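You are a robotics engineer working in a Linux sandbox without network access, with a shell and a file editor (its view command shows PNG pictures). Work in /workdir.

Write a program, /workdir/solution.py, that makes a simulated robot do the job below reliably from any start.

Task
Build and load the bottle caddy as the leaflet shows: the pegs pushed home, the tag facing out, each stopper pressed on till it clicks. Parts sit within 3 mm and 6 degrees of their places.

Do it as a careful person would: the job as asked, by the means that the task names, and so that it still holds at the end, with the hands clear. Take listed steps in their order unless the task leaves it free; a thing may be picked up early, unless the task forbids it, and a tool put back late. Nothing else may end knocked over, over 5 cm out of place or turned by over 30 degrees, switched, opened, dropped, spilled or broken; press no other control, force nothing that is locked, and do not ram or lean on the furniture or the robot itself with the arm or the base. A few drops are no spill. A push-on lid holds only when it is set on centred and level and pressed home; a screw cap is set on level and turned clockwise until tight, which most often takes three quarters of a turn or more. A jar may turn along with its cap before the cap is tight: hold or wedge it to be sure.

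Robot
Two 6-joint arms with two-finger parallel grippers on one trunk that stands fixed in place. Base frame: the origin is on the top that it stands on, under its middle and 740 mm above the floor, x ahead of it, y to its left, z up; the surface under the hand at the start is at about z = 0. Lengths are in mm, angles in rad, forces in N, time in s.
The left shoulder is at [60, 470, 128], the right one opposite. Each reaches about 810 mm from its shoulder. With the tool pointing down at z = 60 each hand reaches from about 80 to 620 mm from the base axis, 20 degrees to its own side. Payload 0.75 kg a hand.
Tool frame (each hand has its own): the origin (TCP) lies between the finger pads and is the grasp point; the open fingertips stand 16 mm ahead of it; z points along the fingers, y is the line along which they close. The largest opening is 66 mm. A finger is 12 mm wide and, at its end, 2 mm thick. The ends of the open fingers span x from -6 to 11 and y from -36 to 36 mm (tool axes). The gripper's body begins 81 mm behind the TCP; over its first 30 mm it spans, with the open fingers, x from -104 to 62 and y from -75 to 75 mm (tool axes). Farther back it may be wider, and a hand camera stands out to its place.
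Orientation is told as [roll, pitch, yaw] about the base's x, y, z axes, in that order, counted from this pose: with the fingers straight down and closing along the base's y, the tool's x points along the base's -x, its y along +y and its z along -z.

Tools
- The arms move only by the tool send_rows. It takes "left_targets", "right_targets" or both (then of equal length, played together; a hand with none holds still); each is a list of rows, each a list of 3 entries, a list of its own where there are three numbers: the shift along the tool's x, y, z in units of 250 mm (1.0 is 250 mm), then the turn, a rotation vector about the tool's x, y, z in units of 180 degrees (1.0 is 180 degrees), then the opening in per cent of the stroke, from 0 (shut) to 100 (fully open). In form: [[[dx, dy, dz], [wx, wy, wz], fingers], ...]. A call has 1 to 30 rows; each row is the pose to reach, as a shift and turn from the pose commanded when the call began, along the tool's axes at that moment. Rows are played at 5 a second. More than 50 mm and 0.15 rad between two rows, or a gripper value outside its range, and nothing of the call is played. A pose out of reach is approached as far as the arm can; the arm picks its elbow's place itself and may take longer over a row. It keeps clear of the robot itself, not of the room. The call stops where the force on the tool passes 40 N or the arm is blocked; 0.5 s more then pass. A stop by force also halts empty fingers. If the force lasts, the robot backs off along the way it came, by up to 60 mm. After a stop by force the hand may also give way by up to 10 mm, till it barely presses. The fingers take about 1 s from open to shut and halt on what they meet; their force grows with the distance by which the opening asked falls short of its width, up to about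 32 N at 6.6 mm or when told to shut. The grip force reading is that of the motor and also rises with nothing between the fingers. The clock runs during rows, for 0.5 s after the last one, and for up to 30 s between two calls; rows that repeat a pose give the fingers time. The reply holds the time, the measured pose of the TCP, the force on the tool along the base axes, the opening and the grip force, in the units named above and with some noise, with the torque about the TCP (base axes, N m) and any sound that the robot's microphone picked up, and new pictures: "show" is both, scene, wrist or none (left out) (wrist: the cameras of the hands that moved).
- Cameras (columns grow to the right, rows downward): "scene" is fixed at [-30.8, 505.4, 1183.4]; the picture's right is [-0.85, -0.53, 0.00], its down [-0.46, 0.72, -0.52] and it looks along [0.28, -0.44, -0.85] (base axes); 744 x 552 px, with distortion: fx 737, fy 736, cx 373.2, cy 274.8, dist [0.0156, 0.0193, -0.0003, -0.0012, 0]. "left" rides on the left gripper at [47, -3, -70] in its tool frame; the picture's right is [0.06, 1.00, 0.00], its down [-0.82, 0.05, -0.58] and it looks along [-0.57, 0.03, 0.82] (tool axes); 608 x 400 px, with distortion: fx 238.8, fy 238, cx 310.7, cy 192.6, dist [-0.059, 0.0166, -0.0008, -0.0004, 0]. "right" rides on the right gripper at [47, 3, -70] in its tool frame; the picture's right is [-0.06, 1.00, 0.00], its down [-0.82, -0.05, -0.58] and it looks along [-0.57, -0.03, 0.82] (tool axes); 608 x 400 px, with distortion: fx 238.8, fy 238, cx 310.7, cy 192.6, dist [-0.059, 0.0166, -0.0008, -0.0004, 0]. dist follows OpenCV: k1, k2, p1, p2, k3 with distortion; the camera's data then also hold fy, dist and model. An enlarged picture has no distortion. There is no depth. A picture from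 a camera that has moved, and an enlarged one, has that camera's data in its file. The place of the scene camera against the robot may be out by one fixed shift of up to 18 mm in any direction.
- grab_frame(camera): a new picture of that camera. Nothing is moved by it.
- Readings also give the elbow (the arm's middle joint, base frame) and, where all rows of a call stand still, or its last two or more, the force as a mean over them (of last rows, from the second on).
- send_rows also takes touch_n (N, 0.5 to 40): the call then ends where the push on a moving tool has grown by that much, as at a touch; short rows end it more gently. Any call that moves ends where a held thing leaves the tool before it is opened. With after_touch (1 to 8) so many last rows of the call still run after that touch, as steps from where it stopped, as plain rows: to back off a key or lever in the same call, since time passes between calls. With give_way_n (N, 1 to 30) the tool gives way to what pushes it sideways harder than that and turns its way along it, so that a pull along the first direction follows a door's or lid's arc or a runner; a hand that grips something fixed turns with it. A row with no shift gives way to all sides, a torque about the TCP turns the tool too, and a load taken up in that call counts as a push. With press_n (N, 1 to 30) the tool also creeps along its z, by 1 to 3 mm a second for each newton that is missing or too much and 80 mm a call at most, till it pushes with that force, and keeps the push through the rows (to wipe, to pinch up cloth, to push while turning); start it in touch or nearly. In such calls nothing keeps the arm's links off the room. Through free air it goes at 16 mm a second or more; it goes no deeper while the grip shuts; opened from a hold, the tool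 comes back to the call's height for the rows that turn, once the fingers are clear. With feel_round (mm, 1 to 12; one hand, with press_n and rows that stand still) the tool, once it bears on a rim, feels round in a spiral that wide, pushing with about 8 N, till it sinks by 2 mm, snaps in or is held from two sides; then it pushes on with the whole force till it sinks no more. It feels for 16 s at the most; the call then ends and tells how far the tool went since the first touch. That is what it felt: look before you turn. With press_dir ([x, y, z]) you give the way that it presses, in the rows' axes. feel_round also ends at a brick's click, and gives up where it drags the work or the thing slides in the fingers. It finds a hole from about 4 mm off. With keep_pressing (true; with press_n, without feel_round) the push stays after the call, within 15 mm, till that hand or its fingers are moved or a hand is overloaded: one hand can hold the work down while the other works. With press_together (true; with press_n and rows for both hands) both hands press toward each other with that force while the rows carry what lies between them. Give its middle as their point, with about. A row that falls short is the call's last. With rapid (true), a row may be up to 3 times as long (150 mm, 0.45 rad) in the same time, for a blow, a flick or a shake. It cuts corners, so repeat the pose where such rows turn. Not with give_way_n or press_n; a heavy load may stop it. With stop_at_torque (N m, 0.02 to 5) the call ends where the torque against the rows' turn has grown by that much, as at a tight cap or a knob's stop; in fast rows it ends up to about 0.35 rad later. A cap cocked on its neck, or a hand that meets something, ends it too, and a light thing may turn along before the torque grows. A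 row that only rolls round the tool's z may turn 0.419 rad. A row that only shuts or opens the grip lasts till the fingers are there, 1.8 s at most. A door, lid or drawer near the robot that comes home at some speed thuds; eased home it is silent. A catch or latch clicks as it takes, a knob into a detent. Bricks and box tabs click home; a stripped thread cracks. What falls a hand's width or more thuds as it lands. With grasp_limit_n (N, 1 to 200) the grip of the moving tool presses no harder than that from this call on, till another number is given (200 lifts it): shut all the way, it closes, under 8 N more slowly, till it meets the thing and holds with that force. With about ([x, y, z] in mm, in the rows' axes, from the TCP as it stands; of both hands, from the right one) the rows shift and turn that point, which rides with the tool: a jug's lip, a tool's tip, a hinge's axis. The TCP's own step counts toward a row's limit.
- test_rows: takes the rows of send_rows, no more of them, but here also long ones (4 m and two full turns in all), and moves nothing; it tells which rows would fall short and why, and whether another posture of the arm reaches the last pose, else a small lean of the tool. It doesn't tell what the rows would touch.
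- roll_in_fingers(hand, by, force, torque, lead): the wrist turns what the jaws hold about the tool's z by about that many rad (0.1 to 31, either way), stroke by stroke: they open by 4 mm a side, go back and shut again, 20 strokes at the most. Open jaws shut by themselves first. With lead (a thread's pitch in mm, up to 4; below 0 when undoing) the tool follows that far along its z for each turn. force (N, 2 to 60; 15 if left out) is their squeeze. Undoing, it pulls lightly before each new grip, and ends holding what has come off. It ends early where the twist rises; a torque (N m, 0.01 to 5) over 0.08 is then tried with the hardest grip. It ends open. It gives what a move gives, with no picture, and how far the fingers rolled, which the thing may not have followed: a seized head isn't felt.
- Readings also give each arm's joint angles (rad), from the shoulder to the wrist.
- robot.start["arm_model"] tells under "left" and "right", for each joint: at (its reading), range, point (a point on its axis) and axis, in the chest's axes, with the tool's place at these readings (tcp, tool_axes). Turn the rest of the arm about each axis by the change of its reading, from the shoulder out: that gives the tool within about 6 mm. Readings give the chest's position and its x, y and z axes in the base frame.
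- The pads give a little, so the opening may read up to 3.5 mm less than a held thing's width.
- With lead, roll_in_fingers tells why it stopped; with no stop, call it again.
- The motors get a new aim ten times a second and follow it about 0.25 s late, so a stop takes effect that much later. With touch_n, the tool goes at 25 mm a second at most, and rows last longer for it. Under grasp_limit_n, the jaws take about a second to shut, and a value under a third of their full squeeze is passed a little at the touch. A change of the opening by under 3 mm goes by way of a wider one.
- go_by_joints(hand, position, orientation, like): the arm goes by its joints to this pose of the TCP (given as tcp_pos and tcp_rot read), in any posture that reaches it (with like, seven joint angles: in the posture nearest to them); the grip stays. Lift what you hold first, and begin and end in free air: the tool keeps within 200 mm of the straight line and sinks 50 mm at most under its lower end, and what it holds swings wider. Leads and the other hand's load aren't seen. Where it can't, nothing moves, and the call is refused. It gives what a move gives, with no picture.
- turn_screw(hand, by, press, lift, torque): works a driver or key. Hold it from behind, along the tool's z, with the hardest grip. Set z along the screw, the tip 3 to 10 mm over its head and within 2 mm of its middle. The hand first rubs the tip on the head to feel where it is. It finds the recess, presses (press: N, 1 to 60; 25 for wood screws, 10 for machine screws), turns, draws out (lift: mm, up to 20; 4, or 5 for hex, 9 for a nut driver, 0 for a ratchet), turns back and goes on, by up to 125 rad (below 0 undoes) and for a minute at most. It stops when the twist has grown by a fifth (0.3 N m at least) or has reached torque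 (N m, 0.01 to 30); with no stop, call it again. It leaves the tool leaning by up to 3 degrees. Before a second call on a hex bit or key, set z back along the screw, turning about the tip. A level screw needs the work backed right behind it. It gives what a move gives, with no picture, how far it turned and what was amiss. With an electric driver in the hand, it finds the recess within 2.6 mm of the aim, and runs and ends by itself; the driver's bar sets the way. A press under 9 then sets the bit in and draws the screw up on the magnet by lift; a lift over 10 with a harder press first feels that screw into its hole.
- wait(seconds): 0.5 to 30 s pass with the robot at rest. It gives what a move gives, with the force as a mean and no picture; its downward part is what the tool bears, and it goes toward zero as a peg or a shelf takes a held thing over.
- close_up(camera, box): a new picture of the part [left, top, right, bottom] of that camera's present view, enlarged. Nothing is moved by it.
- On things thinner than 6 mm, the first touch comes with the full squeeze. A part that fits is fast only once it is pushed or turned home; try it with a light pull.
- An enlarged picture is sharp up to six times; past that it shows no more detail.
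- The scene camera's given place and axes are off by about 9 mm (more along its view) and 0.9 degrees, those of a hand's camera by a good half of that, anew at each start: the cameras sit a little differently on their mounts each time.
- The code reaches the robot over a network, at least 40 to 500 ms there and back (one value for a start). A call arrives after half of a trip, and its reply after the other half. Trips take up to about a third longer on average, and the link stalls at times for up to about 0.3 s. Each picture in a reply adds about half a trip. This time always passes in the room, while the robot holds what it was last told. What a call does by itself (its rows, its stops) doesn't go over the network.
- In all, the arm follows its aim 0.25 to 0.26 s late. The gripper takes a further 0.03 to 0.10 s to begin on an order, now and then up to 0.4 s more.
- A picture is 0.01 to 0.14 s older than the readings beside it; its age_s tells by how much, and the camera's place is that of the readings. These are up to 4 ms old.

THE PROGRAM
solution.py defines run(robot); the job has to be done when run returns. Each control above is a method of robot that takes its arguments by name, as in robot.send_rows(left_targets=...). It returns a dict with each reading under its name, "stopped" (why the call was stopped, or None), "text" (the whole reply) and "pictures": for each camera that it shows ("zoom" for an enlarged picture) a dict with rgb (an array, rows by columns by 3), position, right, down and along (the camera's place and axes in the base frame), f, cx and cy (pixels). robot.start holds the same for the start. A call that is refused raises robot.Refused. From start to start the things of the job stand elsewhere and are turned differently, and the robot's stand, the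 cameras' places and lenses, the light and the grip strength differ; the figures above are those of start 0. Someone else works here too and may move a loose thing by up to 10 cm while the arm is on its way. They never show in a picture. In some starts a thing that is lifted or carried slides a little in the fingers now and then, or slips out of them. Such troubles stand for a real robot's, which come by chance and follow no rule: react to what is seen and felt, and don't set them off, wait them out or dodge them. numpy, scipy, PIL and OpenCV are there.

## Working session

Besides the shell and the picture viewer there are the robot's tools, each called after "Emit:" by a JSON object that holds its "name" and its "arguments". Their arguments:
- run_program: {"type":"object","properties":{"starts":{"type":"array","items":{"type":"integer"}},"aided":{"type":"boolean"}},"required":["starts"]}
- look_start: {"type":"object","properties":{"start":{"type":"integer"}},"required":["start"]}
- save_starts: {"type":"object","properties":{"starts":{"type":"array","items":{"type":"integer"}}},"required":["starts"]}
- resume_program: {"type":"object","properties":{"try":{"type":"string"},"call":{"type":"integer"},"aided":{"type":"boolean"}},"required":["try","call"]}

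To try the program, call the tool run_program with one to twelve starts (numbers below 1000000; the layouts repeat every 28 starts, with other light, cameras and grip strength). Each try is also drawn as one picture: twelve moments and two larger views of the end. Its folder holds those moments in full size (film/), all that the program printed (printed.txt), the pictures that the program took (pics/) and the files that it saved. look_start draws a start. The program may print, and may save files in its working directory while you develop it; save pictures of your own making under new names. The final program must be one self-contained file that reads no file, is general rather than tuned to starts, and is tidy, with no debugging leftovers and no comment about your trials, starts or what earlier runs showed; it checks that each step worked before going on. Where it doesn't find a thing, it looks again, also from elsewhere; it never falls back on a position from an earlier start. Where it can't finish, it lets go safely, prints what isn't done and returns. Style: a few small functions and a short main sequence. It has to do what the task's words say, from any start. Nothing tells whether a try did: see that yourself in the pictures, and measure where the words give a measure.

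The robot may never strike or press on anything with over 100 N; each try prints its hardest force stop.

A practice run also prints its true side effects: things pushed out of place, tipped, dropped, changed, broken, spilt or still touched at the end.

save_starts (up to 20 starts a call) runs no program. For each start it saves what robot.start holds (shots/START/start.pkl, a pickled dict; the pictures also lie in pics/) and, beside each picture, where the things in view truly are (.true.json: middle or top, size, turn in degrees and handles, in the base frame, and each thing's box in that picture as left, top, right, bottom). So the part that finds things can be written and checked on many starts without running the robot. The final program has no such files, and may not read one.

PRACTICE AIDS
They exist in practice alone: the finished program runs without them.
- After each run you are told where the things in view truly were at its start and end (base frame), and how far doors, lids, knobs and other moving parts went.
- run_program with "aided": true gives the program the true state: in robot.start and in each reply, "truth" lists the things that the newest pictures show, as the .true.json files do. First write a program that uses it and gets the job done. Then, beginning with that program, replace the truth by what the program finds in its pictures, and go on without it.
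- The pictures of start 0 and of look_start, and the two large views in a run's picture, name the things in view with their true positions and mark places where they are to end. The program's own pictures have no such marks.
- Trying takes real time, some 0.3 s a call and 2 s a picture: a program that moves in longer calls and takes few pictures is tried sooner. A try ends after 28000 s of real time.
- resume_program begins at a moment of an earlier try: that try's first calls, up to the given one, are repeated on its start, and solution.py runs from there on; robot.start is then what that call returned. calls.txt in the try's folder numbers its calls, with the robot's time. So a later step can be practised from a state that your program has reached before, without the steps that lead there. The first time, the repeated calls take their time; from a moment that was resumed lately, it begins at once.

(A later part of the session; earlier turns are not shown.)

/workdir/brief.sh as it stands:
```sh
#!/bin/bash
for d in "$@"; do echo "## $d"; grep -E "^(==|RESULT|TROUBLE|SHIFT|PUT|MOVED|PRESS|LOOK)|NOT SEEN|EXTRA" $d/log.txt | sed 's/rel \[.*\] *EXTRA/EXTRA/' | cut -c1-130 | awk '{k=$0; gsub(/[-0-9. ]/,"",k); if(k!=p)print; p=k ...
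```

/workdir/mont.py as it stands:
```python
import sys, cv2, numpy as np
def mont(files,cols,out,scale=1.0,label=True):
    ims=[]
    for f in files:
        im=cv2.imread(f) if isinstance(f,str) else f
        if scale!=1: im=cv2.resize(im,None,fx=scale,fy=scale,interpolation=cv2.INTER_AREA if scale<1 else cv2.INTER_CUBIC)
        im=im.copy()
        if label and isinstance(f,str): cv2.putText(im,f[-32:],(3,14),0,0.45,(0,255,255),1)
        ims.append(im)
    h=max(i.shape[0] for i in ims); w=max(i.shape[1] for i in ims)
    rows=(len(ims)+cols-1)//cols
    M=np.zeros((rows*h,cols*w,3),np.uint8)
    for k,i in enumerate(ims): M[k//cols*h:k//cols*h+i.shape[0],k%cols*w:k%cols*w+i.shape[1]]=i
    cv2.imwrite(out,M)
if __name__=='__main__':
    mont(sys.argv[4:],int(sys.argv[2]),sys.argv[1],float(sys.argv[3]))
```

Emit:
{"name": "run_program", "arguments": {"starts": [242,253,254,255,256,257,258,259,261,262,263,264], "aided": true}}

```text
start 242: the program ran to its end; ended at 1097 s after 670 calls; force stops 0; side effects: none; picture: runs/030_start242/film.png
truly, at the start (base frame, mm): bottle caddy middle [154.0, 46.0, 43.0], turned 90.0 degrees; cross divider middle [330.0, 241.0, 41.0], turned -38.0 degrees; handle board middle [373.0, 207.0, 92.0], turned -128.0 degrees; chalk tag middle [291.0, 271.0, 39.0], turned -128.0 degrees; locking peg middle [294.0, 380.0, 9.0], turned -130.0 degrees; locking peg middle [34.0, 145.0, 9.0], turned -6.0 degrees; small brown bottle middle [299.0, -3.0, 89.0], turned -59.0 degrees; small brown bottle middle [329.0, -91.0, 89.0], turned 173.0 degrees; small green bottle middle [100.0, -178.0, 89.0], turned 5.0 degrees; small green bottle middle [399.0, -281.0, 89.0], turned -56.0 degrees; yellow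 stopper middle [177.0, -255.0, 14.0], turned -169.0 degrees; yellow stopper middle [272.0, -488.0, 14.0], turned 87.0 degrees; white stopper middle [5.0, -307.0, 14.0], turned -4.0 degrees; white stopper middle [267.0, -313.0, 14.0], turned 72.0 degrees; stopper block middle [238.0, -415.0, 8.0], turned -90.0 degrees; leaflet middle [544.0, 6.0, 133.0], turned -90.0 degrees
truly, at the end (base frame, mm): bottle caddy middle [156.0, 48.0, 43.0], turned 88.0 degrees; cross divider middle [153.0, 48.0, 41.0], turned -92.0 degrees; handle board middle [152.0, 48.0, 92.0], turned -92.0 degrees; chalk tag middle [233.0, 45.0, 53.0], turned 88.0 degrees; locking peg middle [155.0, 123.0, 68.0], turned -91.0 degrees; locking peg middle [149.0, -27.0, 68.0], turned 88.0 degrees; small brown bottle middle [117.0, 82.0, 97.0], turned -46.0 degrees; small brown bottle middle [189.0, 12.0, 97.0], turned 166.0 degrees; small green bottle middle [114.0, 18.0, 97.0], turned -3.0 degrees; small green bottle middle [190.0, 81.0, 97.0], turned -22.0 degrees; yellow stopper middle [117.0, 82.0, 191.0], turned 8.0 degrees; yellow stopper middle [189.0, 12.0, 191.0], turned 25.0 degrees; white stopper middle [114.0, 18.0, 191.0], turned -171.0 degrees; white stopper middle [190.0, 81.0, 191.0], turned -130.0 degrees; stopper block middle [238.0, -415.0, 8.0], turned -90.0 degrees; dial thermometer middle [238.0, 725.0, 43.0], turned -90.0 degrees

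start 253: the program ran to its end; ended at 1457 s after 723 calls; force stops 0; side effects: none; picture: runs/030_start253/film.png
truly, at the start (base frame, mm): bottle caddy middle [229.0, 10.0, 43.0], turned 178.0 degrees; cross divider middle [233.0, 312.0, 41.0], turned -8.0 degrees; handle board middle [287.0, 304.0, 92.0], turned -98.0 degrees; chalk tag middle [184.0, 319.0, 39.0], turned -98.0 degrees; locking peg middle [144.0, 169.0, 9.0], turned 143.0 degrees; locking peg middle [274.0, 150.0, 9.0], turned 19.0 degrees; small brown bottle middle [441.0, -197.0, 89.0], turned 155.0 degrees; small brown bottle middle [114.0, -124.0, 89.0], turned 14.0 degrees; small green bottle middle [400.0, -448.0, 89.0], turned -62.0 degrees; small green bottle middle [344.0, -204.0, 89.0], turned 49.0 degrees; yellow stopper middle [300.0, -118.0, 14.0], turned 89.0 degrees; yellow stopper middle [165.0, -283.0, 14.0], turned -119.0 degrees; white stopper middle [218.0, -167.0, 14.0], turned 13.0 degrees; white stopper middle [79.0, -352.0, 14.0], turned 66.0 degrees; leaflet middle [474.0, 151.0, 133.0], turned -80.0 degrees; slotted board stand middle [238.0, 311.0, 15.0], turned -98.0 degrees
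truly, at the end (base frame, mm): bottle caddy middle [238.0, 19.0, 43.0], turned 153.0 degrees; cross divider middle [236.0, 15.0, 41.0], turned 154.0 degrees; handle board middle [237.0, 15.0, 92.0], turned -27.0 degrees; chalk tag middle [272.0, 87.0, 53.0], turned 153.0 degrees; locking peg middle [170.0, 49.0, 68.0], turned -27.0 degrees; small brown bottle middle [189.0, -1.0, 97.0], turned -178.0 degrees; small brown bottle middle [283.0, 33.0, 97.0], turned -1.0 degrees; small green bottle middle [223.0, 63.0, 97.0], turned 15.0 degrees; small green bottle middle [248.0, -32.0, 97.0], turned 62.0 degrees; yellow stopper middle [283.0, 33.0, 191.0], turned 29.0 degrees; yellow stopper middle [189.0, -1.0, 191.0], turned 38.0 degrees; white stopper middle [223.0, 63.0, 191.0], turned 104.0 degrees; white stopper middle [248.0, -32.0, 191.0], turned -170.0 degrees; stopper block middle [238.0, -365.0, 8.0], turned -90.0 degrees; slotted board stand middle [236.0, 311.0, 15.0], turned -98.0 degrees; dial thermometer middle [238.0, 775.0, 43.0], turned -90.0 degrees
peg: the peg was not where it had been
bottle: the right arm finds no free way
bottle: the right arm finds no free way

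start 254: the program ran to its end; ended at 1160 s after 656 calls; force stops 0; side effects: none; picture: runs/030_start254/film.png
truly, at the start (base frame, mm): bottle caddy middle [187.0, 56.0, 43.0], turned -97.0 degrees; cross divider middle [261.0, 267.0, 41.0], turned -6.0 degrees; handle board middle [315.0, 262.0, 92.0], turned -96.0 degrees; chalk tag middle [212.0, 273.0, 39.0], turned -96.0 degrees; locking peg middle [37.0, 228.0, 9.0], turned 47.0 degrees; locking peg middle [64.0, 320.0, 9.0], turned -3.0 degrees; small brown bottle middle [315.0, -100.0, 89.0], turned -175.0 degrees; small brown bottle middle [67.0, -119.0, 89.0], turned -85.0 degrees; small green bottle middle [268.0, -242.0, 89.0], turned -67.0 degrees; small green bottle middle [350.0, -454.0, 89.0], turned 108.0 degrees; yellow stopper middle [525.0, -261.0, 14.0], turned -39.0 degrees; yellow stopper middle [231.0, -431.0, 14.0], turned -148.0 degrees; white stopper middle [196.0, -98.0, 14.0], turned -44.0 degrees; white stopper middle [417.0, -263.0, 14.0], turned 1.0 degrees; leaflet middle [484.0, 5.0, 133.0], turned -89.0 degrees; slotted board stand middle [266.0, 267.0, 15.0], turned -96.0 degrees
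truly, at the end (base frame, mm): bottle caddy middle [191.0, 61.0, 43.0], turned -96.0 degrees; cross divider middle [195.0, 61.0, 41.0], turned -96.0 degrees; handle board middle [195.0, 60.0, 92.0], turned -96.0 degrees; chalk tag middle [115.0, 68.0, 53.0], turned -96.0 degrees; locking peg middle [188.0, -14.0, 68.0], turned 84.0 degrees; small brown bottle middle [230.0, 25.0, 97.0], turned -158.0 degrees; small brown bottle middle [162.0, 96.0, 97.0], turned -36.0 degrees; small green bottle middle [235.0, 90.0, 97.0], turned -61.0 degrees; small green bottle middle [156.0, 32.0, 97.0], turned -178.0 degrees; yellow stopper middle [162.0, 96.0, 191.0], turned -20.0 degrees; yellow stopper middle [230.0, 25.0, 191.0], turned 133.0 degrees; white stopper middle [156.0, 32.0, 191.0], turned -99.0 degrees; white stopper middle [235.0, 90.0, 191.0], turned -52.0 degrees; stopper block middle [238.0, -365.0, 8.0], turned -90.0 degrees; slotted board stand middle [260.0, 269.0, 15.0], turned -97.0 degrees; dial thermometer middle [238.0, 775.0, 43.0], turned -90.0 degrees

start 255: the program ran to its end; ended at 1051 s after 652 calls; force stops 0; side effects: none; picture: runs/030_start255/film.png
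truly, at the start (base frame, mm): bottle caddy middle [233.0, 11.0, 43.0], turned -108.0 degrees; cross divider middle [404.0, 231.0, 41.0], turned 6.0 degrees; handle board middle [459.0, 237.0, 92.0], turned -84.0 degrees; chalk tag middle [355.0, 226.0, 39.0], turned -84.0 degrees; locking peg middle [438.0, 457.0, 9.0], turned 172.0 degrees; locking peg middle [254.0, 338.0, 9.0], turned -176.0 degrees; small brown bottle middle [74.0, -91.0, 89.0], turned -29.0 degrees; small brown bottle middle [220.0, -470.0, 89.0], turned 108.0 degrees; small green bottle middle [569.0, -347.0, 89.0], turned 46.0 degrees; small green bottle middle [417.0, -42.0, 89.0], turned 101.0 degrees; yellow stopper middle [370.0, -121.0, 14.0], turned 96.0 degrees; yellow stopper middle [88.0, -254.0, 14.0], turned -13.0 degrees; white stopper middle [384.0, -461.0, 14.0], turned -62.0 degrees; white stopper middle [226.0, -172.0, 14.0], turned -57.0 degrees; slotted board stand middle [409.0, 232.0, 15.0], turned -84.0 degrees; stopper block middle [338.0, -365.0, 8.0], turned -90.0 degrees
truly, at the end (base frame, mm): bottle caddy middle [227.0, -13.0, 43.0], turned -104.0 degrees; cross divider middle [230.0, -14.0, 41.0], turned 76.0 degrees; handle board middle [230.0, -14.0, 92.0], turned -105.0 degrees; chalk tag middle [154.0, 7.0, 53.0], turned -105.0 degrees; locking peg middle [212.0, -86.0, 68.0], turned 75.0 degrees; locking peg middle [249.0, 58.0, 68.0], turned -104.0 degrees; small brown bottle middle [204.0, 27.0, 97.0], turned 40.0 degrees; small brown bottle middle [258.0, -55.0, 97.0], turned 168.0 degrees; small green bottle middle [276.0, 11.0, 97.0], turned 105.0 degrees; small green bottle middle [188.0, -37.0, 97.0], turned 64.0 degrees; yellow stopper middle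 [204.0, 27.0, 191.0], turned 41.0 degrees; yellow stopper middle [258.0, -55.0, 191.0], turned 98.0 degrees; white stopper middle [276.0, 11.0, 191.0], turned -96.0 degrees; white stopper middle [188.0, -37.0, 191.0], turned -148.0 degrees; stopper block middle [338.0, -365.0, 8.0], turned -90.0 degrees; dial thermometer middle [338.0, 775.0, 43.0], turned -90.0 degrees
peg: the peg doesn't find its hole

start 256: the program ran to its end; ended at 1230 s after 721 calls; force stops 0; side effects: none; picture: runs/030_start256/film.png
truly, at the start (base frame, mm): bottle caddy middle [274.0, 64.0, 43.0], turned 121.0 degrees; cross divider middle [311.0, 262.0, 41.0], turned 1.0 degrees; handle board middle [366.0, 263.0, 92.0], turned -89.0 degrees; chalk tag middle [262.0, 260.0, 39.0], turned -89.0 degrees; locking peg middle [456.0, 71.0, 9.0], turned 149.0 degrees; small brown bottle middle [486.0, -148.0, 89.0], turned 11.0 degrees; small brown bottle middle [385.0, -132.0, 89.0], turned 149.0 degrees; small green bottle middle [252.0, -163.0, 89.0], turned 163.0 degrees; small green bottle middle [146.0, -274.0, 89.0], turned -152.0 degrees; yellow stopper middle [331.0, -277.0, 14.0], turned -107.0 degrees; yellow stopper middle [249.0, -293.0, 14.0], turned -168.0 degrees; white stopper middle [482.0, -390.0, 14.0], turned -121.0 degrees; white stopper middle [393.0, -275.0, 14.0], turned 125.0 degrees; stopper block middle [338.0, -365.0, 8.0], turned -90.0 degrees; slotted board stand middle [316.0, 262.0, 15.0], turned -89.0 degrees; leaflet middle [645.0, 39.0, 133.0], turned -89.0 degrees
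truly, at the end (base frame, mm): bottle caddy middle [274.0, 77.0, 43.0], turned 112.0 degrees; cross divider middle [270.0, 75.0, 41.0], turned 113.0 degrees; handle board middle [270.0, 74.0, 92.0], turned -68.0 degrees; chalk tag middle [345.0, 105.0, 53.0], turned 112.0 degrees; locking peg middle [242.0, 144.0, 68.0], turned -68.0 degrees; small brown bottle middle [224.0, 94.0, 97.0], turned 58.0 degrees; small brown bottle middle [317.0, 58.0, 97.0], turned 168.0 degrees; small green bottle middle [291.0, 120.0, 97.0], turned 132.0 degrees; small green bottle middle [248.0, 29.0, 97.0], turned -129.0 degrees; yellow stopper middle [317.0, 58.0, 191.0], turned -15.0 degrees; yellow stopper middle [224.0, 94.0, 191.0], turned -36.0 degrees; white stopper middle [248.0, 29.0, 191.0], turned 25.0 degrees; white stopper middle [291.0, 120.0, 191.0], turned 108.0 degrees; stopper block middle [338.0, -365.0, 8.0], turned -90.0 degrees; slotted board stand middle [310.0, 263.0, 15.0], turned -88.0 degrees; dial thermometer middle [338.0, 775.0, 43.0], turned -90.0 degrees

start 257: the program ran to its end; ended at 971 s after 639 calls; force stops 0; side effects: none; picture: runs/030_start257/film.png
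truly, at the start (base frame, mm): bottle caddy middle [202.0, 15.0, 43.0], turned -97.0 degrees; cross divider middle [250.0, 333.0, 41.0], turned -2.0 degrees; handle board middle [305.0, 332.0, 92.0], turned -92.0 degrees; chalk tag middle [201.0, 335.0, 39.0], turned -92.0 degrees; locking peg middle [282.0, 184.0, 9.0], turned -47.0 degrees; locking peg middle [369.0, 178.0, 9.0], turned 75.0 degrees; small brown bottle middle [210.0, -197.0, 89.0], turned -36.0 degrees; small brown bottle middle [437.0, -84.0, 89.0], turned 133.0 degrees; small green bottle middle [340.0, -127.0, 89.0], turned 118.0 degrees; small green bottle middle [501.0, -199.0, 89.0], turned 177.0 degrees; yellow stopper middle [300.0, -251.0, 14.0], turned -39.0 degrees; yellow stopper middle [72.0, -282.0, 14.0], turned 103.0 degrees; white stopper middle [306.0, -433.0, 14.0], turned -116.0 degrees; white stopper middle [405.0, -403.0, 14.0], turned 23.0 degrees; stopper block middle [288.0, -315.0, 8.0], turned -90.0 degrees; leaflet middle [592.0, 90.0, 133.0], turned -90.0 degrees
truly, at the end (base frame, mm): bottle caddy middle [208.0, 23.0, 43.0], turned -102.0 degrees; cross divider middle [212.0, 23.0, 41.0], turned 78.0 degrees; handle board middle [212.0, 23.0, 92.0], turned -102.0 degrees; chalk tag middle [133.0, 40.0, 53.0], turned -102.0 degrees; locking peg middle [196.0, -50.0, 68.0], turned 78.0 degrees; locking peg middle [227.0, 96.0, 68.0], turned -102.0 degrees; small brown bottle middle [243.0, -15.0, 97.0], turned -44.0 degrees; small brown bottle middle [183.0, 65.0, 97.0], turned 155.0 degrees; small green bottle middle [255.0, 49.0, 97.0], turned 114.0 degrees; small green bottle middle [170.0, 0.0, 97.0], turned -168.0 degrees; yellow stopper middle [183.0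, 65.0, 191.0], turned -80.0 degrees; yellow stopper middle [243.0, -15.0, 191.0], turned -64.0 degrees; white stopper middle [170.0, 0.0, 191.0], turned 167.0 degrees; white stopper middle [255.0, 49.0, 191.0], turned 164.0 degrees; slotted board stand middle [252.0, 333.0, 15.0], turned -92.0 degrees; stopper block middle [288.0, -315.0, 8.0], turned -90.0 degrees
bottle: the right arm was held up on its way: stopped in row 25 (right hand): the held thing left the tool; the commanded pose is now the measured one

start 258: the program ran to its end; ended at 1802 s after 989 calls; force stops 0; side effects: none; picture: runs/030_start258/film.png
truly, at the start (base frame, mm): bottle caddy middle [384.0, 53.0, 43.0], turned 81.0 degrees; cross divider middle [333.0, 267.0, 41.0], turned 3.0 degrees; handle board middle [388.0, 270.0, 92.0], turned -87.0 degrees; chalk tag middle [284.0, 264.0, 39.0], turned -87.0 degrees; locking peg middle [311.0, 461.0, 9.0], turned -170.0 degrees; locking peg middle [498.0, 242.0, 9.0], turned 175.0 degrees; small brown bottle middle [151.0, -56.0, 89.0], turned -10.0 degrees; small brown bottle middle [316.0, -259.0, 89.0], turned 48.0 degrees; small green bottle middle [381.0, -129.0, 89.0], turned -95.0 degrees; small green bottle middle [476.0, -119.0, 89.0], turned -89.0 degrees; yellow stopper middle [158.0, -226.0, 14.0], turned -5.0 degrees; yellow stopper middle [401.0, -199.0, 14.0], turned 179.0 degrees; white stopper middle [146.0, -343.0, 14.0], turned 148.0 degrees; white stopper middle [307.0, -172.0, 14.0], turned 46.0 degrees; slotted board stand middle [338.0, 267.0, 15.0], turned -87.0 degrees; stopper block middle [338.0, -365.0, 8.0], turned -90.0 degrees
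truly, at the end (base frame, mm): bottle caddy middle [403.0, 124.0, 43.0], turned 91.0 degrees; cross divider middle [399.0, 123.0, 41.0], turned 91.0 degrees; handle board middle [399.0, 124.0, 92.0], turned -89.0 degrees; chalk tag middle [480.0, 125.0, 53.0], turned 91.0 degrees; locking peg middle [398.0, 198.0, 68.0], turned -89.0 degrees; locking peg middle [400.0, 49.0, 68.0], turned 91.0 degrees; small brown bottle middle [362.0, 155.0, 97.0], turned 62.0 degrees; small brown bottle middle [437.0, 92.0, 97.0], turned 78.0 degrees; small green bottle middle [434.0, 156.0, 97.0], turned -34.0 degrees; small green bottle middle [364.0, 87.0, 97.0], turned -50.0 degrees; yellow stopper middle [362.0, 155.0, 191.0], turned 6.0 degrees; yellow stopper middle [437.0, 92.0, 191.0], turned 129.0 degrees; white stopper middle [364.0, 87.0, 191.0], turned -4.0 degrees; white stopper middle [434.0, 156.0, 191.0], turned 94.0 degrees; stopper block middle [338.0, -365.0, 8.0], turned -90.0 degrees; dial thermometer middle [338.0, 775.0, 43.0], turned -90.0 degrees
peg: the peg isn't seen in its place
bottle: the brown bottle isn't seen at the caddy
bottle: the brown bottle isn't seen at the caddy
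bottle: the caddy was not where it had been
bottle: the brown bottle doesn't sit right
bottle: the green bottle doesn't sit right

start 259: the program ran to its end; ended at 1018 s after 642 calls; force stops 0; side effects: none; picture: runs/030_start259/film.png
truly, at the start (base frame, mm): bottle caddy middle [272.0, -18.0, 43.0], turned -116.0 degrees; cross divider middle [328.0, 276.0, 41.0], turned 2.0 degrees; handle board middle [383.0, 278.0, 92.0], turned -88.0 degrees; chalk tag middle [279.0, 274.0, 39.0], turned -88.0 degrees; locking peg middle [187.0, 466.0, 9.0], turned -148.0 degrees; locking peg middle [423.0, 100.0, 9.0], turned 32.0 degrees; small brown bottle middle [209.0, -188.0, 89.0], turned 3.0 degrees; small brown bottle middle [388.0, -196.0, 89.0], turned 52.0 degrees; small green bottle middle [462.0, -287.0, 89.0], turned 105.0 degrees; small green bottle middle [302.0, -479.0, 89.0], turned -97.0 degrees; yellow stopper middle [422.0, -47.0, 14.0], turned 50.0 degrees; yellow stopper middle [361.0, -291.0, 14.0], turned 57.0 degrees; white stopper middle [399.0, -423.0, 14.0], turned -20.0 degrees; white stopper middle [84.0, -192.0, 14.0], turned -2.0 degrees; slotted board stand middle [333.0, 276.0, 15.0], turned -88.0 degrees; thermometer block middle [338.0, 775.0, 33.0], turned -90.0 degrees
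truly, at the end (base frame, mm): bottle caddy middle [256.0, -8.0, 43.0], turned -134.0 degrees; cross divider middle [259.0, -10.0, 41.0], turned 46.0 degrees; handle board middle [259.0, -10.0, 92.0], turned -134.0 degrees; chalk tag middle [200.0, 45.0, 53.0], turned -134.0 degrees; locking peg middle [206.0, -64.0, 68.0], turned 46.0 degrees; locking peg middle [311.0, 43.0, 68.0], turned -133.0 degrees; small brown bottle middle [263.0, -58.0, 97.0], turned -4.0 degrees; small brown bottle middle [256.0, 40.0, 97.0], turned 70.0 degrees; small green bottle middle [310.0, -9.0, 97.0], turned 150.0 degrees; small green bottle middle [209.0, -10.0, 97.0], turned -10.0 degrees; yellow stopper middle [263.0, -58.0, 191.0], turned 41.0 degrees; yellow stopper middle [256.0, 40.0, 191.0], turned 162.0 degrees; white stopper middle [310.0, -9.0, 191.0], turned 145.0 degrees; white stopper middle [209.0, -10.0, 191.0], turned 102.0 degrees; stopper block middle [338.0, -365.0, 8.0], turned -90.0 degrees; slotted board stand middle [331.0, 276.0, 15.0], turned -88.0 degrees

start 261: the program ran to its end; ended at 1217 s after 751 calls; force stops 0; side effects: none; picture: runs/030_start261/film.png
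truly, at the start (base frame, mm): bottle caddy middle [379.0, 48.0, 43.0], turned 93.0 degrees; cross divider middle [292.0, 260.0, 41.0], turned 29.0 degrees; handle board middle [340.0, 287.0, 92.0], turned -61.0 degrees; chalk tag middle [249.0, 236.0, 39.0], turned -61.0 degrees; locking peg middle [297.0, 399.0, 9.0], turned 118.0 degrees; locking peg middle [445.0, 439.0, 9.0], turned 7.0 degrees; small brown bottle middle [455.0, -136.0, 89.0], turned -86.0 degrees; small brown bottle middle [313.0, -483.0, 89.0], turned -96.0 degrees; small green bottle middle [158.0, -353.0, 89.0], turned 95.0 degrees; small green bottle middle [426.0, -263.0, 89.0], turned -175.0 degrees; yellow stopper middle [235.0, -164.0, 14.0], turned -106.0 degrees; yellow stopper middle [306.0, -207.0, 14.0], turned -70.0 degrees; white stopper middle [245.0, -26.0, 14.0], turned -125.0 degrees; white stopper middle [334.0, -82.0, 14.0], turned -140.0 degrees; slotted board stand middle [297.0, 262.0, 15.0], turned -61.0 degrees; stopper block middle [338.0, -365.0, 8.0], turned -90.0 degrees
truly, at the end (base frame, mm): bottle caddy middle [376.0, 27.0, 43.0], turned 78.0 degrees; cross divider middle [372.0, 28.0, 41.0], turned -102.0 degrees; handle board middle [372.0, 27.0, 92.0], turned -102.0 degrees; chalk tag middle [450.0, 13.0, 53.0], turned 79.0 degrees; locking peg middle [387.0, 101.0, 68.0], turned -102.0 degrees; locking peg middle [356.0, -45.0, 68.0], turned 78.0 degrees; small brown bottle middle [343.0, 68.0, 97.0], turned -60.0 degrees; small brown bottle middle [401.0, -13.0, 97.0], turned -60.0 degrees; small green bottle middle [329.0, 4.0, 97.0], turned 144.0 degrees; small green bottle middle [413.0, 53.0, 97.0], turned -101.0 degrees; yellow stopper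 middle [343.0, 68.0, 191.0], turned -124.0 degrees; yellow stopper middle [401.0, -13.0, 191.0], turned 8.0 degrees; white stopper middle [413.0, 53.0, 191.0], turned -158.0 degrees; white stopper middle [329.0, 4.0, 191.0], turned -175.0 degrees; stopper block middle [338.0, -365.0, 8.0], turned -90.0 degrees; slotted board stand middle [297.0, 262.0, 15.0], turned -61.0 degrees

start 262: the program ran to its end; ended at 1106 s after 669 calls; force stops 0; side effects: none; picture: runs/030_start262/film.png
truly, at the start (base frame, mm): bottle caddy middle [245.0, 78.0, 43.0], turned -168.0 degrees; cross divider middle [201.0, 273.0, 41.0], turned -8.0 degrees; handle board middle [256.0, 265.0, 92.0], turned -98.0 degrees; chalk tag middle [152.0, 280.0, 39.0], turned -98.0 degrees; locking peg middle [407.0, 405.0, 9.0], turned -82.0 degrees; locking peg middle [400.0, 136.0, 9.0], turned -146.0 degrees; small brown bottle middle [292.0, -67.0, 89.0], turned 75.0 degrees; small brown bottle middle [395.0, -5.0, 89.0], turned 92.0 degrees; small green bottle middle [397.0, -93.0, 89.0], turned 73.0 degrees; small green bottle middle [487.0, -280.0, 89.0], turned 85.0 degrees; yellow stopper middle [181.0, -109.0, 14.0], turned -61.0 degrees; yellow stopper middle [320.0, -189.0, 14.0], turned -4.0 degrees; white stopper middle [174.0, -269.0, 14.0], turned 125.0 degrees; white stopper middle [65.0, -321.0, 14.0], turned -131.0 degrees; stopper block middle [288.0, -365.0, 8.0], turned -90.0 degrees; slotted board stand middle [206.0, 272.0, 15.0], turned -98.0 degrees
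truly, at the end (base frame, mm): bottle caddy middle [200.0, 59.0, 43.0], turned -140.0 degrees; cross divider middle [203.0, 56.0, 41.0], turned -140.0 degrees; handle board middle [203.0, 57.0, 92.0], turned 40.0 degrees; chalk tag middle [151.0, 118.0, 53.0], turned -140.0 degrees; locking peg middle [259.0, 104.0, 68.0], turned -140.0 degrees; locking peg middle [145.0, 8.0, 68.0], turned 40.0 degrees; small brown bottle middle [202.0, 7.0, 97.0], turned 109.0 degrees; small brown bottle middle [206.0, 105.0, 97.0], turned 89.0 degrees; small green bottle middle [154.0, 64.0, 97.0], turned 108.0 degrees; small green bottle middle [251.0, 50.0, 97.0], turned 123.0 degrees; yellow stopper middle [206.0, 105.0, 191.0], turned 46.0 degrees; yellow stopper middle [202.0, 7.0, 191.0], turned 116.0 degrees; white stopper middle [154.0, 64.0, 191.0], turned -95.0 degrees; white stopper middle [251.0, 50.0, 191.0], turned 49.0 degrees; stopper block middle [288.0, -365.0, 8.0], turned -90.0 degrees; slotted board stand middle [205.0, 272.0, 15.0], turned -98.0 degrees

start 263: the program ran to its end; ended at 1166 s after 669 calls; force stops 0; side effects: none; picture: runs/030_start263/film.png
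truly, at the start (base frame, mm): bottle caddy middle [255.0, 98.0, 43.0], turned -93.0 degrees; cross divider middle [284.0, 283.0, 41.0], turned 20.0 degrees; handle board middle [336.0, 302.0, 92.0], turned -70.0 degrees; chalk tag middle [238.0, 266.0, 39.0], turned -70.0 degrees; locking peg middle [451.0, 212.0, 9.0], turned -130.0 degrees; locking peg middle [236.0, 536.0, 9.0], turned -99.0 degrees; small brown bottle middle [530.0, -281.0, 89.0], turned -146.0 degrees; small brown bottle middle [66.0, -71.0, 89.0], turned 90.0 degrees; small green bottle middle [231.0, -135.0, 89.0], turned 110.0 degrees; small green bottle middle [417.0, 103.0, 89.0], turned -20.0 degrees; yellow stopper middle [190.0, -228.0, 14.0], turned 33.0 degrees; yellow stopper middle [173.0, -54.0, 14.0], turned 40.0 degrees; white stopper middle [545.0, -145.0, 14.0], turned -93.0 degrees; white stopper middle [126.0, -302.0, 14.0], turned -123.0 degrees; slotted board stand middle [289.0, 285.0, 15.0], turned -70.0 degrees; leaflet middle [597.0, 161.0, 133.0], turned -89.0 degrees
truly, at the end (base frame, mm): bottle caddy middle [282.0, 95.0, 43.0], turned -89.0 degrees; cross divider middle [285.0, 96.0, 41.0], turned -89.0 degrees; handle board middle [286.0, 96.0, 92.0], turned -90.0 degrees; chalk tag middle [206.0, 95.0, 53.0], turned -89.0 degrees; locking peg middle [285.0, 171.0, 68.0], turned -89.0 degrees; locking peg middle [286.0, 21.0, 68.0], turned 90.0 degrees; small brown bottle middle [323.0, 61.0, 97.0], turned -64.0 degrees; small brown bottle middle [249.0, 127.0, 97.0], turned 129.0 degrees; small green bottle middle [250.0, 61.0, 97.0], turned 131.0 degrees; small green bottle middle [323.0, 128.0, 97.0], turned 10.0 degrees; yellow stopper middle [323.0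, 61.0, 191.0], turned -65.0 degrees; yellow stopper middle [249.0, 127.0, 191.0], turned 71.0 degrees; white stopper middle [323.0, 128.0, 191.0], turned -8.0 degrees; white stopper middle [250.0, 61.0, 191.0], turned -37.0 degrees; stopper block middle [288.0, -315.0, 8.0], turned -90.0 degrees; slotted board stand middle [288.0, 285.0, 15.0], turned -70.0 degrees
bottle: the left arm finds no free way
stopper: the white stopper was not where it had been

start 264: the program ran to its end; ended at 1204 s after 652 calls; force stops 1, the hardest at 40 N; side effects: none; picture: runs/030_start264/film.png
truly, at the start (base frame, mm): bottle caddy middle [247.0, -33.0, 43.0], turned -118.0 degrees; cross divider middle [363.0, 263.0, 41.0], turned -2.0 degrees; handle board middle [418.0, 261.0, 92.0], turned -92.0 degrees; chalk tag middle [314.0, 265.0, 39.0], turned -92.0 degrees; locking peg middle [190.0, 268.0, 9.0], turned 69.0 degrees; locking peg middle [343.0, 132.0, 9.0], turned 102.0 degrees; small brown bottle middle [232.0, -265.0, 89.0], turned -127.0 degrees; small brown bottle middle [69.0, -278.0, 89.0], turned 53.0 degrees; small green bottle middle [318.0, -200.0, 89.0], turned 95.0 degrees; small green bottle middle [372.0, -289.0, 89.0], turned -179.0 degrees; yellow stopper middle [484.0, -321.0, 14.0], turned -60.0 degrees; yellow stopper middle [362.0, -426.0, 14.0], turned 69.0 degrees; white stopper middle [260.0, -445.0, 14.0], turned 20.0 degrees; white stopper middle [416.0, -74.0, 14.0], turned 176.0 degrees; slotted board stand middle [368.0, 262.0, 15.0], turned -92.0 degrees; stopper block middle [288.0, -365.0, 8.0], turned -90.0 degrees
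truly, at the end (base frame, mm): bottle caddy middle [255.0, -36.0, 43.0], turned -121.0 degrees; cross divider middle [258.0, -37.0, 41.0], turned 59.0 degrees; handle board middle [258.0, -38.0, 92.0], turned -121.0 degrees; chalk tag middle [190.0, 3.0, 53.0], turned -121.0 degrees; locking peg middle [297.0, 25.0, 68.0], turned -121.0 degrees; locking peg middle [220.0, -101.0, 68.0], turned 59.0 degrees; small brown bottle middle [241.0, 10.0, 97.0], turned -115.0 degrees; small brown bottle middle [272.0, -84.0, 97.0], turned 41.0 degrees; small green bottle middle [210.0, -46.0, 97.0], turned 124.0 degrees; small green bottle middle [307.0, -28.0, 97.0], turned -135.0 degrees; yellow stopper middle [272.0, -84.0, 191.0], turned -37.0 degrees; yellow stopper middle [241.0, 10.0, 191.0], turned -138.0 degrees; white stopper middle [210.0, -46.0, 191.0], turned -141.0 degrees; white stopper middle [307.0, -28.0, 191.0], turned 158.0 degrees; stopper block middle [288.0, -365.0, 8.0], turned -90.0 degrees; slotted board stand middle [366.0, 263.0, 15.0], turned -92.0 degrees
bottle: the brown bottle doesn't sit right
```

```bash
cd /workdir; for d in runs/030*; do echo "$d $(grep FINAL $d/log.txt | tr ' ' '\n' | grep -E '^(peg|div|boa|tag|bot|sto|cad)' | grep -vE ':0(\.[0-9])?$' | tr '\n' ' ')"; done; ./brief.sh runs/030_start258 | head -120
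```

```text
runs/030_start242 tag:2 peg:4 peg:4 
runs/030_start253 peg:4 peg:4 
runs/030_start254 tag:2 peg:4 
runs/030_start255 peg:3 peg:4 
runs/030_start256 tag:2 peg:4 peg:4 
runs/030_start257 tag:3 peg:4 peg:4 
runs/030_start258 tag:3 peg:90 peg:4 
runs/030_start259 tag:3 peg:4 peg:3 
runs/030_start261 peg:3 peg:4 
runs/030_start262 tag:3 peg:3 peg:4 
runs/030_start263 peg:4 peg:3 
runs/030_start264 tag:1 peg:4 peg:3 
## runs/030_start258
== 0 divider 23 cpu 55
RESULT divider [-0.7 -0.3 0. 0.1 0.2 -0.2] [] TRUE ivider tilt 0 yaw 81.0 z [8.0, 74.0]
== 1 handle 57 cpu 59
RESULT handle [ 0.2 0.4 -0.1 -0. 0.1 -0. ] [] TRUE board tilt 0 yaw -98.0 z [8.0, 176.0]
== 2 peg 109 cpu 64
SHIFT_CADDY left [71. 59. 85.] [-36. 8. -22.]
PUT_DOWN left peg [167. 82. 9.] 6.123233995736765e-17
o37 c179 peg 0.60 0.58 0.60 /25 s0.5 [ 0.2 -0. -0.1 -0. 0.7 -0.1] NOT SEEN rel [-0.5 -1.1 -6.4 0.3 0.1 -0.2]
RESULT peg [ 1.2 0.6 -0.1 0.6 -3.5 -1.7] [] TRUE ng peg tilt 4 yaw 62.0 z [57.0, 78.0]
== 3 peg 199 cpu 77
o55 c241 peg 0.00 0.00 0.00 /0 s0.0 [0. 0. 0. 0. 0. 0.] NOT SEEN rel [-3.5 -1.9 -6.3 1.5 0.1 0.2]
o56 c242 caddy 0.85 /253 s8.2 [-0.7 1.9 1.2 0.1 -0.8 -0.3] NOT SEEN 
o58 c264 peg 0.04 0.00 /84 s0.7 [-0. -0.1 -2.8 0. -0. 0.4] NOT SEEN 
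LOOK_FOR peg [403. 129. 13.] c268
TROUBLE peg: the peg isn't seen in its place
o63 c287 peg 0.08 0.09 0.09 /74 s1.3 [ 0.1 -1.6 0.7 -1.1 -2.1 0.3] NOT SEEN rel [ 32.1 -19.5 -61.4 16.7 0. -0.8]
PUT_DOWN left peg [394. 405. 9.] 6.123233995736766e-17
o75 c328 peg 0.56 0.57 0.57 /14 s0.7 [ 2. 0.1 3. -0. -0.7 -0.3] NOT SEEN rel [ -0.6 -1.6 -18.4 -0.7 -0. 0.3]
RESULT peg [ 1.2 0.4 -0.3 -0.2 -3.5 2.4] [] TRUE ng peg tilt 87 yaw -125.0 z [57.0, 78.0]
== 4 tag 362 cpu 96
SHIFT_CADDY left [71. 59. 85.] [-2. 14. 18.]
RESULT tag [ 0.1 -0.3 0.5 1.4 0.3 -0.3] [] TRUE lk tag tilt 3 yaw 71.0 z [22.0, 84.0]
== 5 bottle 407 cpu 101
o98 c426 caddy 0.00 0.00 /0 s0.0 [0. 0. 0. 0. 0. 0.] NOT SEEN 
RESULT green bottle [ 0.2 -1.4 0. 0.1 0.1 -0.3] [] TRUE bottle tilt 0 yaw -53.0 z [8.0, 186.0]
== 6 bottle 487 cpu 108
o113 c503 caddy 0.10 0.40 /68 s3.5 [13.8 5.2 -0.8 0.2 -0.1 2.1] NOT SEEN 
RESULT brown bottle [ 0.1 -0.9 0. 0.3 0.3 -0.5] [] TRUE bottle tilt 0 yaw 45.0 z [8.0, 186.0]
== 7 bottle 534 cpu 115
PUT_DOWN right brown bottle [217. -16. 0.] 1.0
o130 c574 caddy 0.00 0.00 /0 s0.0 [0. 0. 0. 0. 0. 0.] NOT SEEN 
TROUBLE bottle: the brown bottle isn't seen at the caddy
o133 c582 caddy 0.00 0.00 /9 s0.0 [-0. -0. 0. -0. 0. 0.] NOT SEEN 
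TROUBLE bottle: the brown bottle isn't seen at the caddy
PUT_DOWN left brown bottle [242. -47. 0.] 0.9999999999999999
o137 c597 caddy 0.07 0.11 0.17 /408 s2.9 [ 7.2 -22.3 1.8 -0.7 0.2 12.8] NOT SEEN 
LOOK_FOR caddy [380. 89. 43.] c597
LOOK not found caddy [380. 89. 43.] 0.24 2
o139 c602 peg 0.55 /99 s1.0 [ 0. -0.3 0.1 -0.2 -0. -0. ] NOT SEEN 
o140 c602 divider 0.00 /0 s0.0 [0. 0. 0. 0. 0. 0.] NOT SEEN 
o140 c602 bottle 0.00 /0 s0.0 [0. 0. 0. 0. 0. 0.] NOT SEEN at [-1.3 0.5]
o140 c602 peg 0.00 /0 s0.0 [0. 0. 0. 0. 0. 0.] NOT SEEN 
TROUBLE bottle: the caddy was not where it had been
o144 c619 caddy 0.00 0.00 /0 s0.0 [0. 0. 0. 0. 0. 0.] NOT SEEN 
o150 c638 bottle 0.58 0.61 0.57 /135 s0.2 [-0.1 0. 0.5 0.2 -0. -0. ] NOT SEEN rel [ 1.7 1.8 5.9 0.2 -0.4 0.4]
o151 c639 caddy 0.00 /0 s0.0 [0. 0. 0. 0. 0. 0.] NOT SEEN 
o152 c645 bottle 0.57 /123 s1.1 [ 2.2 -1.6 0.2 0.1 -0. 0. ] NOT SEEN at [0.1 0.4]
RESULT brown bottle [ 2.9 -1.4 0.1 -0. 0.1 0. ] [] TRUE bottle tilt 0 yaw 79.0 z [8.0, 186.0]
TROUBLE bottle: the brown bottle doesn't sit right
o154 c654 bottle 0.32 /68 s1.5 [ 0.6 -0.5 0.2 -0.1 -0.4 0. ] NOT SEEN at [3.2 0.2]
o158 c666 bottle 0.27 0.50 0.58 /53 s2.5 [-11.8 -4.8 -24.5 -2. 3.7 -0.9] NOT SEEN rel [ 0.8 0.9 6.9 0.2 0.3 -0.1]
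RESULT brown bottle [ 0.6 -0.6 0. 0.2 -0.1 0. ] [] TRUE bottle tilt 0 yaw 79.0 z [8.0, 186.0]
== 8 bottle 675 cpu 161
RESULT green bottle [ 2.1 0.3 0. -0. 0.2 0.4] [] TRUE bottle tilt 0 yaw -54.0 z [8.0, 186.0]
TROUBLE bottle: the green bottle doesn't sit right
RESULT green bottle [-0. -0.4 0. -0.3 0.1 0.2] [] TRUE bottle tilt 0 yaw -55.0 z [8.0, 186.0]
== 9 stopper 799 cpu 170
o191 c816 caddy 0.92 0.92 /12 s0.5 [-1.3 -1.4 -0.2 -0. 0.1 -0.5] NOT SEEN 
o194 c820 bottle 0.00 /0 s0.0 [0. 0. 0. 0. 0. 0.] NOT SEEN at [-1.5 1. ]
o195 c830 caddy 0.00 0.00 0.00 /0 s0.0 [0. 0. 0. 0. 0. 0.] NOT SEEN 
RESULT white stopper [ 0.2 0.1 -0.4 -0. -0.5 0. ] ['snap'] TRUE topper tilt 0 yaw 95.0 z [177.0, 205.0]
== 10 stopper 830 cpu 173
o201 c851 bottle 0.45 /44 s1.6 [-1. 0.1 0.8 0. -0.1 0. ] NOT SEEN at [-1.3 0.3]
o204 c863 caddy 0.00 0.00 0.00 /0 s0.0 [0. 0. 0. 0. 0. 0.] NOT SEEN 
RESULT yellow stopper [ 0.6 0.6 -1.4 0.5 0.3 0. ] ['snap'] TRUE topper tilt 0 yaw 6.0 z [177.0, 205.0]
== 11 stopper 863 cpu 177
o208 c877 caddy 0.00 0.00 /0 s0.0 [0. 0. 0. 0. 0. 0.] NOT SEEN 
RESULT yellow stopper [ 0.2 -0.2 -1.2 -0.5 -0.8 -0. ] ['snap'] TRUE topper tilt 0 yaw 129.0 z [177.0, 205.0]
== 12 stopper 896 cpu 181
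o222 c934 caddy 0.00 0.00 0.00 /0 s0.0 [0. 0. 0. 0. 0. 0.] NOT SEEN 
RESULT white stopper [ 0.2 -0.5 -1.1 -1. 0.4 -0. ] ['snap'] TRUE topper tilt 0 yaw -3.0 z [177.0, 205.0]
o223 c939 peg 0.26 /87 s1.5 [-0.3 -0.7 -1. 0.1 -0. 0.1] NOT SEEN 
RESULT peg [ 1.3 0.2 -0.9 -0.4 -3.6 0.8] ['snap'] TRUE ng peg tilt 4 yaw 91.0 z [57.0, 78.0]
o229 c969 peg 0.27 /82 s2.1 [ 0. 1.4 -0.6 -0. 0.1 0.1] NOT SEEN 
RESULT peg [ 1.2 0.2 -0.9 -0.4 -3.6 1. ] ['snap'] TRUE ng peg tilt 4 yaw 91.0 z [57.0, 78.0]
== end 986 cpu 189
```

```bash
cd /workdir; sed -n '/^== 3 peg/,/^== 4 tag/p' runs/030_start258/log.txt | cut -c1-150 | head -90
```

```text
== 3 peg 199 cpu 77
TAKE left peg [308. 461. 9.] c200
o41 c204 peg 0.91 /99 s3.1 [-0.9 -0.7 -0.4 -0.8 -0.9 -0.1]  
o42 c206 peg 0.94 /98 s3.0 [-0.6 -0.1 -0.2 -0.2 -0.9 0. ]  
settle 1.0 in 0
c209 F [-2. -0. 4.] 
o43 c211 peg 0.91 /81 s3.2 [ 3.8 -0.3 1.3 -0.1 -4.5 -2. ]  rel [ 31.4 -216. -257.9 52. -2.5 -1.9]
o44 c213 caddy 1.00 /42 s0.5 [-0.7 0.4 0. -0. 0. -0. ]  
o45 c215 caddy 1.00 /58 s0.3 [ 0.1 0.9 -0.2 0. 0.1 0.2]  
o45 c215 peg 1.00 /67 s2.7 [-2.4 -1.4 1.7 -1. 3.4 -0.3]  rel [ -5.8 4.2 -61.7 -0.2 3.2 0.5]
o46 c216 caddy 1.00 /42 s1.0 [-0.4 -1.1 -0. -0. 0. 0.3]  
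o46 c216 peg 0.94 /80 s2.1 [ 1. 0.1 -1.1 0.4 -1.2 -0.1]  rel [ -5.6 5.1 -60.8 0.5 2.4 0.4]
o47 c218 caddy 1.00 /78 s0.5 [-0.3 0.2 0.1 -0.1 0.1 -0.1]  
o47 c218 peg 0.98 /44 s0.7 [-0.7 -0.3 0.5 -0. -0.4 0.3]  rel [ 2.6 -1.6 -32. -0.6 -0.1 -0.2]
o48 c219 caddy 0.96 /137 s2.1 [-0.3 -0.3 -0.7 -0.1 -0.2 -0.4]  
o48 c219 peg 0.91 /56 s2.8 [ 1.8 -0.1 -0.6 0.2 -2. 0.3]  rel [ 2.8 -1.1 -31.5 -0.7 -1.5 0.1]
settle 0.5 in 4
c224 F [-6. 6. -0.] rel [ -2.1 2. -22.3 -0.3 0.1 0.3]
o49 c225 caddy 0.99 /69 s0.8 [-2.7 -0.6 -0.1 -0. 0.1 -0.4]  
o49 c225 peg 1.00 /45 s0.6 [-0.4 -0.4 -0. 0.1 0.3 0.1]  rel [ -2.3 0.6 -25.3 -0.7 0.5 0.4]
o50 c226 caddy 0.98 /181 s1.9 [-0.6 -0. -0.4 0.1 -0.1 -0.2]  
o50 c226 peg 0.90 /51 s2.4 [ 1.6 -0.1 -0.3 -0. -1.2 0.1]  rel [ -2.5 1. -24.5 -0.9 -0.2 0.5]
c227 F [-4. 0. -2.] rel [ -3.4 1.6 -37.9 -0.9 -0.3 0.7]
o51 c229 caddy 1.00 /68 s0.4 [-0.2 -0. -0.1 -0. 0.1 0.1]  
o51 c229 peg 0.98 /54 s1.0 [-0.4 -0.5 0.6 0.2 1. 0.3]  rel [ -3.2 1. -31.9 0.2 0.9 0.7]
o52 c230 caddy 0.99 /162 s1.4 [ 0. -0.3 -0.4 0.1 -0. -0.2]  
o52 c230 peg 0.91 /57 s2.0 [ 1.3 -0.1 -0.2 -0.1 -1. 0. ]  rel [ -3.6 1.5 -31.3 0.1 0.4 0.8]
settle 0.7 in 1
c232 F [-1. 1. -4.] rel [ -0. 0.8 -18.8 -0.2 -0.1 -0.1]
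o53 c233 caddy 1.00 /55 s0.4 [-0.8 -1.3 -0.1 0. 0. -0.5]  
o53 c233 peg 0.91 /23 s1.0 [-0.7 -0. 0.9 -0. -0.7 0. ]  rel [ -0.6 -1.3 -18.9 -0.8 -0.6 -0.1]
o54 c234 caddy 0.98 /236 s1.0 [ 0.1 0.1 -0.2 0.1 -0. -0.2]  
o54 c234 peg 0.87 /45 s2.2 [ 1.3 -0. -0.4 0.2 -1.7 -0. ]  rel [ -1.2 -0.4 -18.3 -0.6 -1.3 -0.2]
c235 P [ 2. -0. -2.] rel [ -0.3 -1.5 -15.5 -0.3 -0.7 -0.2]  
c236 P [-0. 1. -3.] rel [ -0.2 -1.8 -12.5 -0.3 -0.6 -0.2]  
c237 P [-2. 2. -3.] rel [-0.8 -0.8 -7.9 0.3 -0.1 0.4]  
c238 P [-5. 5. -2.] rel [-0.9 -0.5 -7.7 -0.1 0.1 0.2]  
c239 P [-8. 5. -3.] rel [-3.5 -1.5 1.2 0.7 0.1 0.3]  
c240 P [-6. 4. -4.] rel [-3.6 -1.9 1.1 0.8 0.2 0.2]  
o55 c241 caddy 0.99 /72 s3.6 [-7.7 0.1 0.7 0.1 -0.5 0.6]  
o55 c241 peg 0.00 0.00 0.00 /0 s0.0 [0. 0. 0. 0. 0. 0.] NOT SEEN rel [-3.5 -1.9 -6.3 1.5 0.1 0.2]
o56 c242 caddy 0.85 /253 s8.2 [-0.7 1.9 1.2 0.1 -0.8 -0.3] NOT SEEN 
o56 c242 peg 0.85 /33 s1.1 [ 1.2 -0.1 0.1 -0.2 -0.7 0.1]  rel [-3.7 -0.8 -5.2 1.4 -0.2 0.3]
BRACED right -1.0
o57 c245 caddy 0.98 /184 s1.3 [-1.9 0.5 -0.5 -0.1 0.1 -0.1]  
settle 0.4 in 2
c249 P [ 0. 0. -1.] rel [-2.8 0.9 -6.4 0.3 -0.1 0.5]  
c249 P [-3. -3. -2.] [-83.3 33.2 77.3]  
c250 P [ 3. 1. -1.] rel [-2.9 0.4 -2.8 0.7 -0. 0.5]  
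c250 P [-4. -7. 1.] [-81.8 33.5 77.9]  
c251 P [-1. 5. -1.] rel [-2.7 0.8 -3. 0.1 -0.1 0.3]  
c251 P [ -8. -10. 3.] [-78.8 33.5 78.9]  
c252 P [ 2. 7. -0.] rel [-2.3 1.7 -4.1 -0. 0. 0.6]  
c252 P [ -9. -15. 4.] [-77. 34.4 78.5]  
c253 P [ 7. 8. -1.] rel [-1.3 1.6 -6. -0.1 0.4 0.5]  
c253 P [-13. -17. 6.] [-74.6 35. 77.1]  
c254 P [14. 8. 0.] rel [-0.1 1.7 -7.6 -0.3 0.4 0.5]  
c254 P [-15. -21. 7.] [-72. 36.3 76.1]  
c255 P [14. 12. -0.] rel [ 0.1 1.8 -8.6 -0.3 0.5 0.5]  
c255 P [-17. -23. 8.] [-70. 38.4 74.4]  
c256 P [11. 17. -3.] rel [ 0.2 1.9 -8.7 -0.4 0.5 0.6]  
c256 P [-18. -26. 7.] [-68.8 39.3 74.2]  
c257 P [-3. 1. -3.] rel [ 2.6 16.3 -73.5 -6.5 3.2 1.1]  
c257 P [ 5. 6. -7.] [-76.2 54.5 69.7]  
LET_GO peg tool y in caddy [-0.1 1. ] [ 2.6 16.3 -73.5]
c258 F [ 2. -1. -2.] rel [ 2. 17.3 -73.7 -6.6 3.3 1.4]
o58 c264 caddy 0.90 /208 s3.1 [14.1 -1.7 -1.1 -0.1 -0. -6.7]  
o58 c264 peg 0.04 0.00 /84 s0.7 [-0. -0.1 -2.8 0. -0. 0.4] NOT SEEN 
o59 c268 caddy 0.99 /72 s0.8 [-0.6 0.7 0.3 0.2 -0. 0. ]  
o59 c268 peg 1.00 1.00 /9 s1.4 [ 0.1 -0. 5.8 0. -0. -0.2] NOT SEEN 
LOOK_FOR peg [403. 129. 13.] c268
o60 c270 peg 0.94 /146 s0.7 [ 0.8 2.1 0.3 -0.8 -0.1 -0.1]  
found peg [417. 182. 9.] 0.50 2
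TROUBLE peg: the peg isn't seen in its place
TAKE left peg [417. 182. 9.] c274
o61 c278 peg 0.79 0.79 0.79 /52 s1.4 [-1.1 -1.5 -0.2 -0.3 -0.1 -0.3]  
o62 c280 peg 0.79 0.83 0.82 /108 s0.8 [-0.8 -0.1 -0.2 -0.2 0.1 0. ]  
settle 0.6 in 2
c285 F [-8. 6. -0.] 
o63 c287 peg 0.08 0.09 0.09 /74 s1.3 [ 0.1 -1.6 0.7 -1.1 -2.1 0.3] NOT SEEN rel [ 32.1 -19.5 -61.4 16.7 0. -0.8]
PUT_DOWN left peg [394. 405. 9.] 6.123233995736766e-17
o64 c291 peg 0.20 0.85 /66 s3.5 [ 0.5 -0. 1.6 4.2 -15. -11.1]  rel [ 12.4 -180.7 -271.4 -10. -12.9 -6.8]
c293 F [-9. 4. 16.] rel [ 59. -168.3 -224.3 -7.7 0.5 -0.3]
LET_GO peg tool y in caddy [0.3 1. ] [ 59. -168.3 -224.3]
c294 F [-1. 1. 3.] rel [ 62.8 -165.8 -220.1 -7.6 0.1 -0.5]
TAKE left peg [388. 394. 9.] c296
o65 c300 peg 0.95 /118 s4.8 [-0.3 2.4 -7.5 22.6 -0.5 -0.8]  
o66 c302 peg 0.93 /131 s1.1 [-0.1 -0.3 -0. -0.3 -0.3 -0. ]  
settle 0.9 in 1
c306 F [3. 0. 4.] 
```

```bash
cd /workdir; sed -n '238,262p' runs/030_start258/calls.txt | cut -c1-330; grep -n "class Counted" -A28 dev/base.py
```

```text
238 486.2 s send_rows
239 487.6 s send_rows
240 489.8 s send_rows
241 490.2 s close_up
242 491.1 s close_up
243 499.8 s send_rows
244 502.4 s send_rows
245 502.7 s close_up
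246 505.1 s send_rows
247 506.1 s send_rows
248 507.1 s send_rows
249 508.5 s send_rows
250 509.9 s send_rows
251 511.4 s send_rows
252 512.9 s send_rows
253 514.3 s send_rows
254 515.7 s send_rows
255 517.2 s send_rows
256 518.6 s send_rows
257 521.3 s send_rows
258 523.3 s send_rows
259 525.3 s send_rows
260 527.3 s send_rows
261 533.5 s send_rows
262 537.0 s send_rows
58:class Counted:
59-    def __init__(s,r,n=0): s.r=r; s.n=n; s.start=r.start; s.Refused=r.Refused; s.last=r.start
60-    def __getattr__(s,k):
61-        f=getattr(s.r,k)
62-        def g(**a):
63-            s.n+=1; s.last=f(**a); return s.last
64-        return g
65-def _ids():
66-    G=globals(); D={k:v for k,v in G.items() if isinstance(v,(Shape,Thing)) and k.isupper() or isinstance(v,type) and v.__module__==Shape.__module__ or type(v)==type(_ids) and v.__module__==Shape.__module__}
67-    D.update({f'B{k}':v for k,v in BOTTLES.items()}); D.update({f'S{k}':v for k,v in STOPPERS.items()}); return D
68-def save(name,robot,obj):
69-    D={id(v):k for k,v in _ids().items()}; D[id(robot)]='robot'
70-    class P(pickle.Pickler):
71-        def persistent_id(s,o): return D.get(id(o))
72-    with open(f'{name}.ck','wb') as f: P(f).dump((robot.n,obj))
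73-    open('ck.txt','a').write(f'{name} {robot.n}\n')
74-def load(path,robot):
75-    D=_ids(); D['robot']=robot
76-    class U(pickle.Unpickler):
77-        def persistent_load(s,k): return D[k]
78-    n,obj=U(open(path,'rb')).load()
79-    if robot is not None: robot.n=n
80-    return obj
81-def say(*a): print(*[' '.join(str(x).split()) for x in a],file=open('log.txt','a'))
82-def snap(name,view,things,world):
83-    im=overlay(view,things,world.things,1,name); im[cv2.Canny(view.free*255,1,2)>0]=(0,255,255); cv2.imwrite(f'o_{name}.png',im,[cv2.IMWRITE_PNG_COMPRESSION,1])
```

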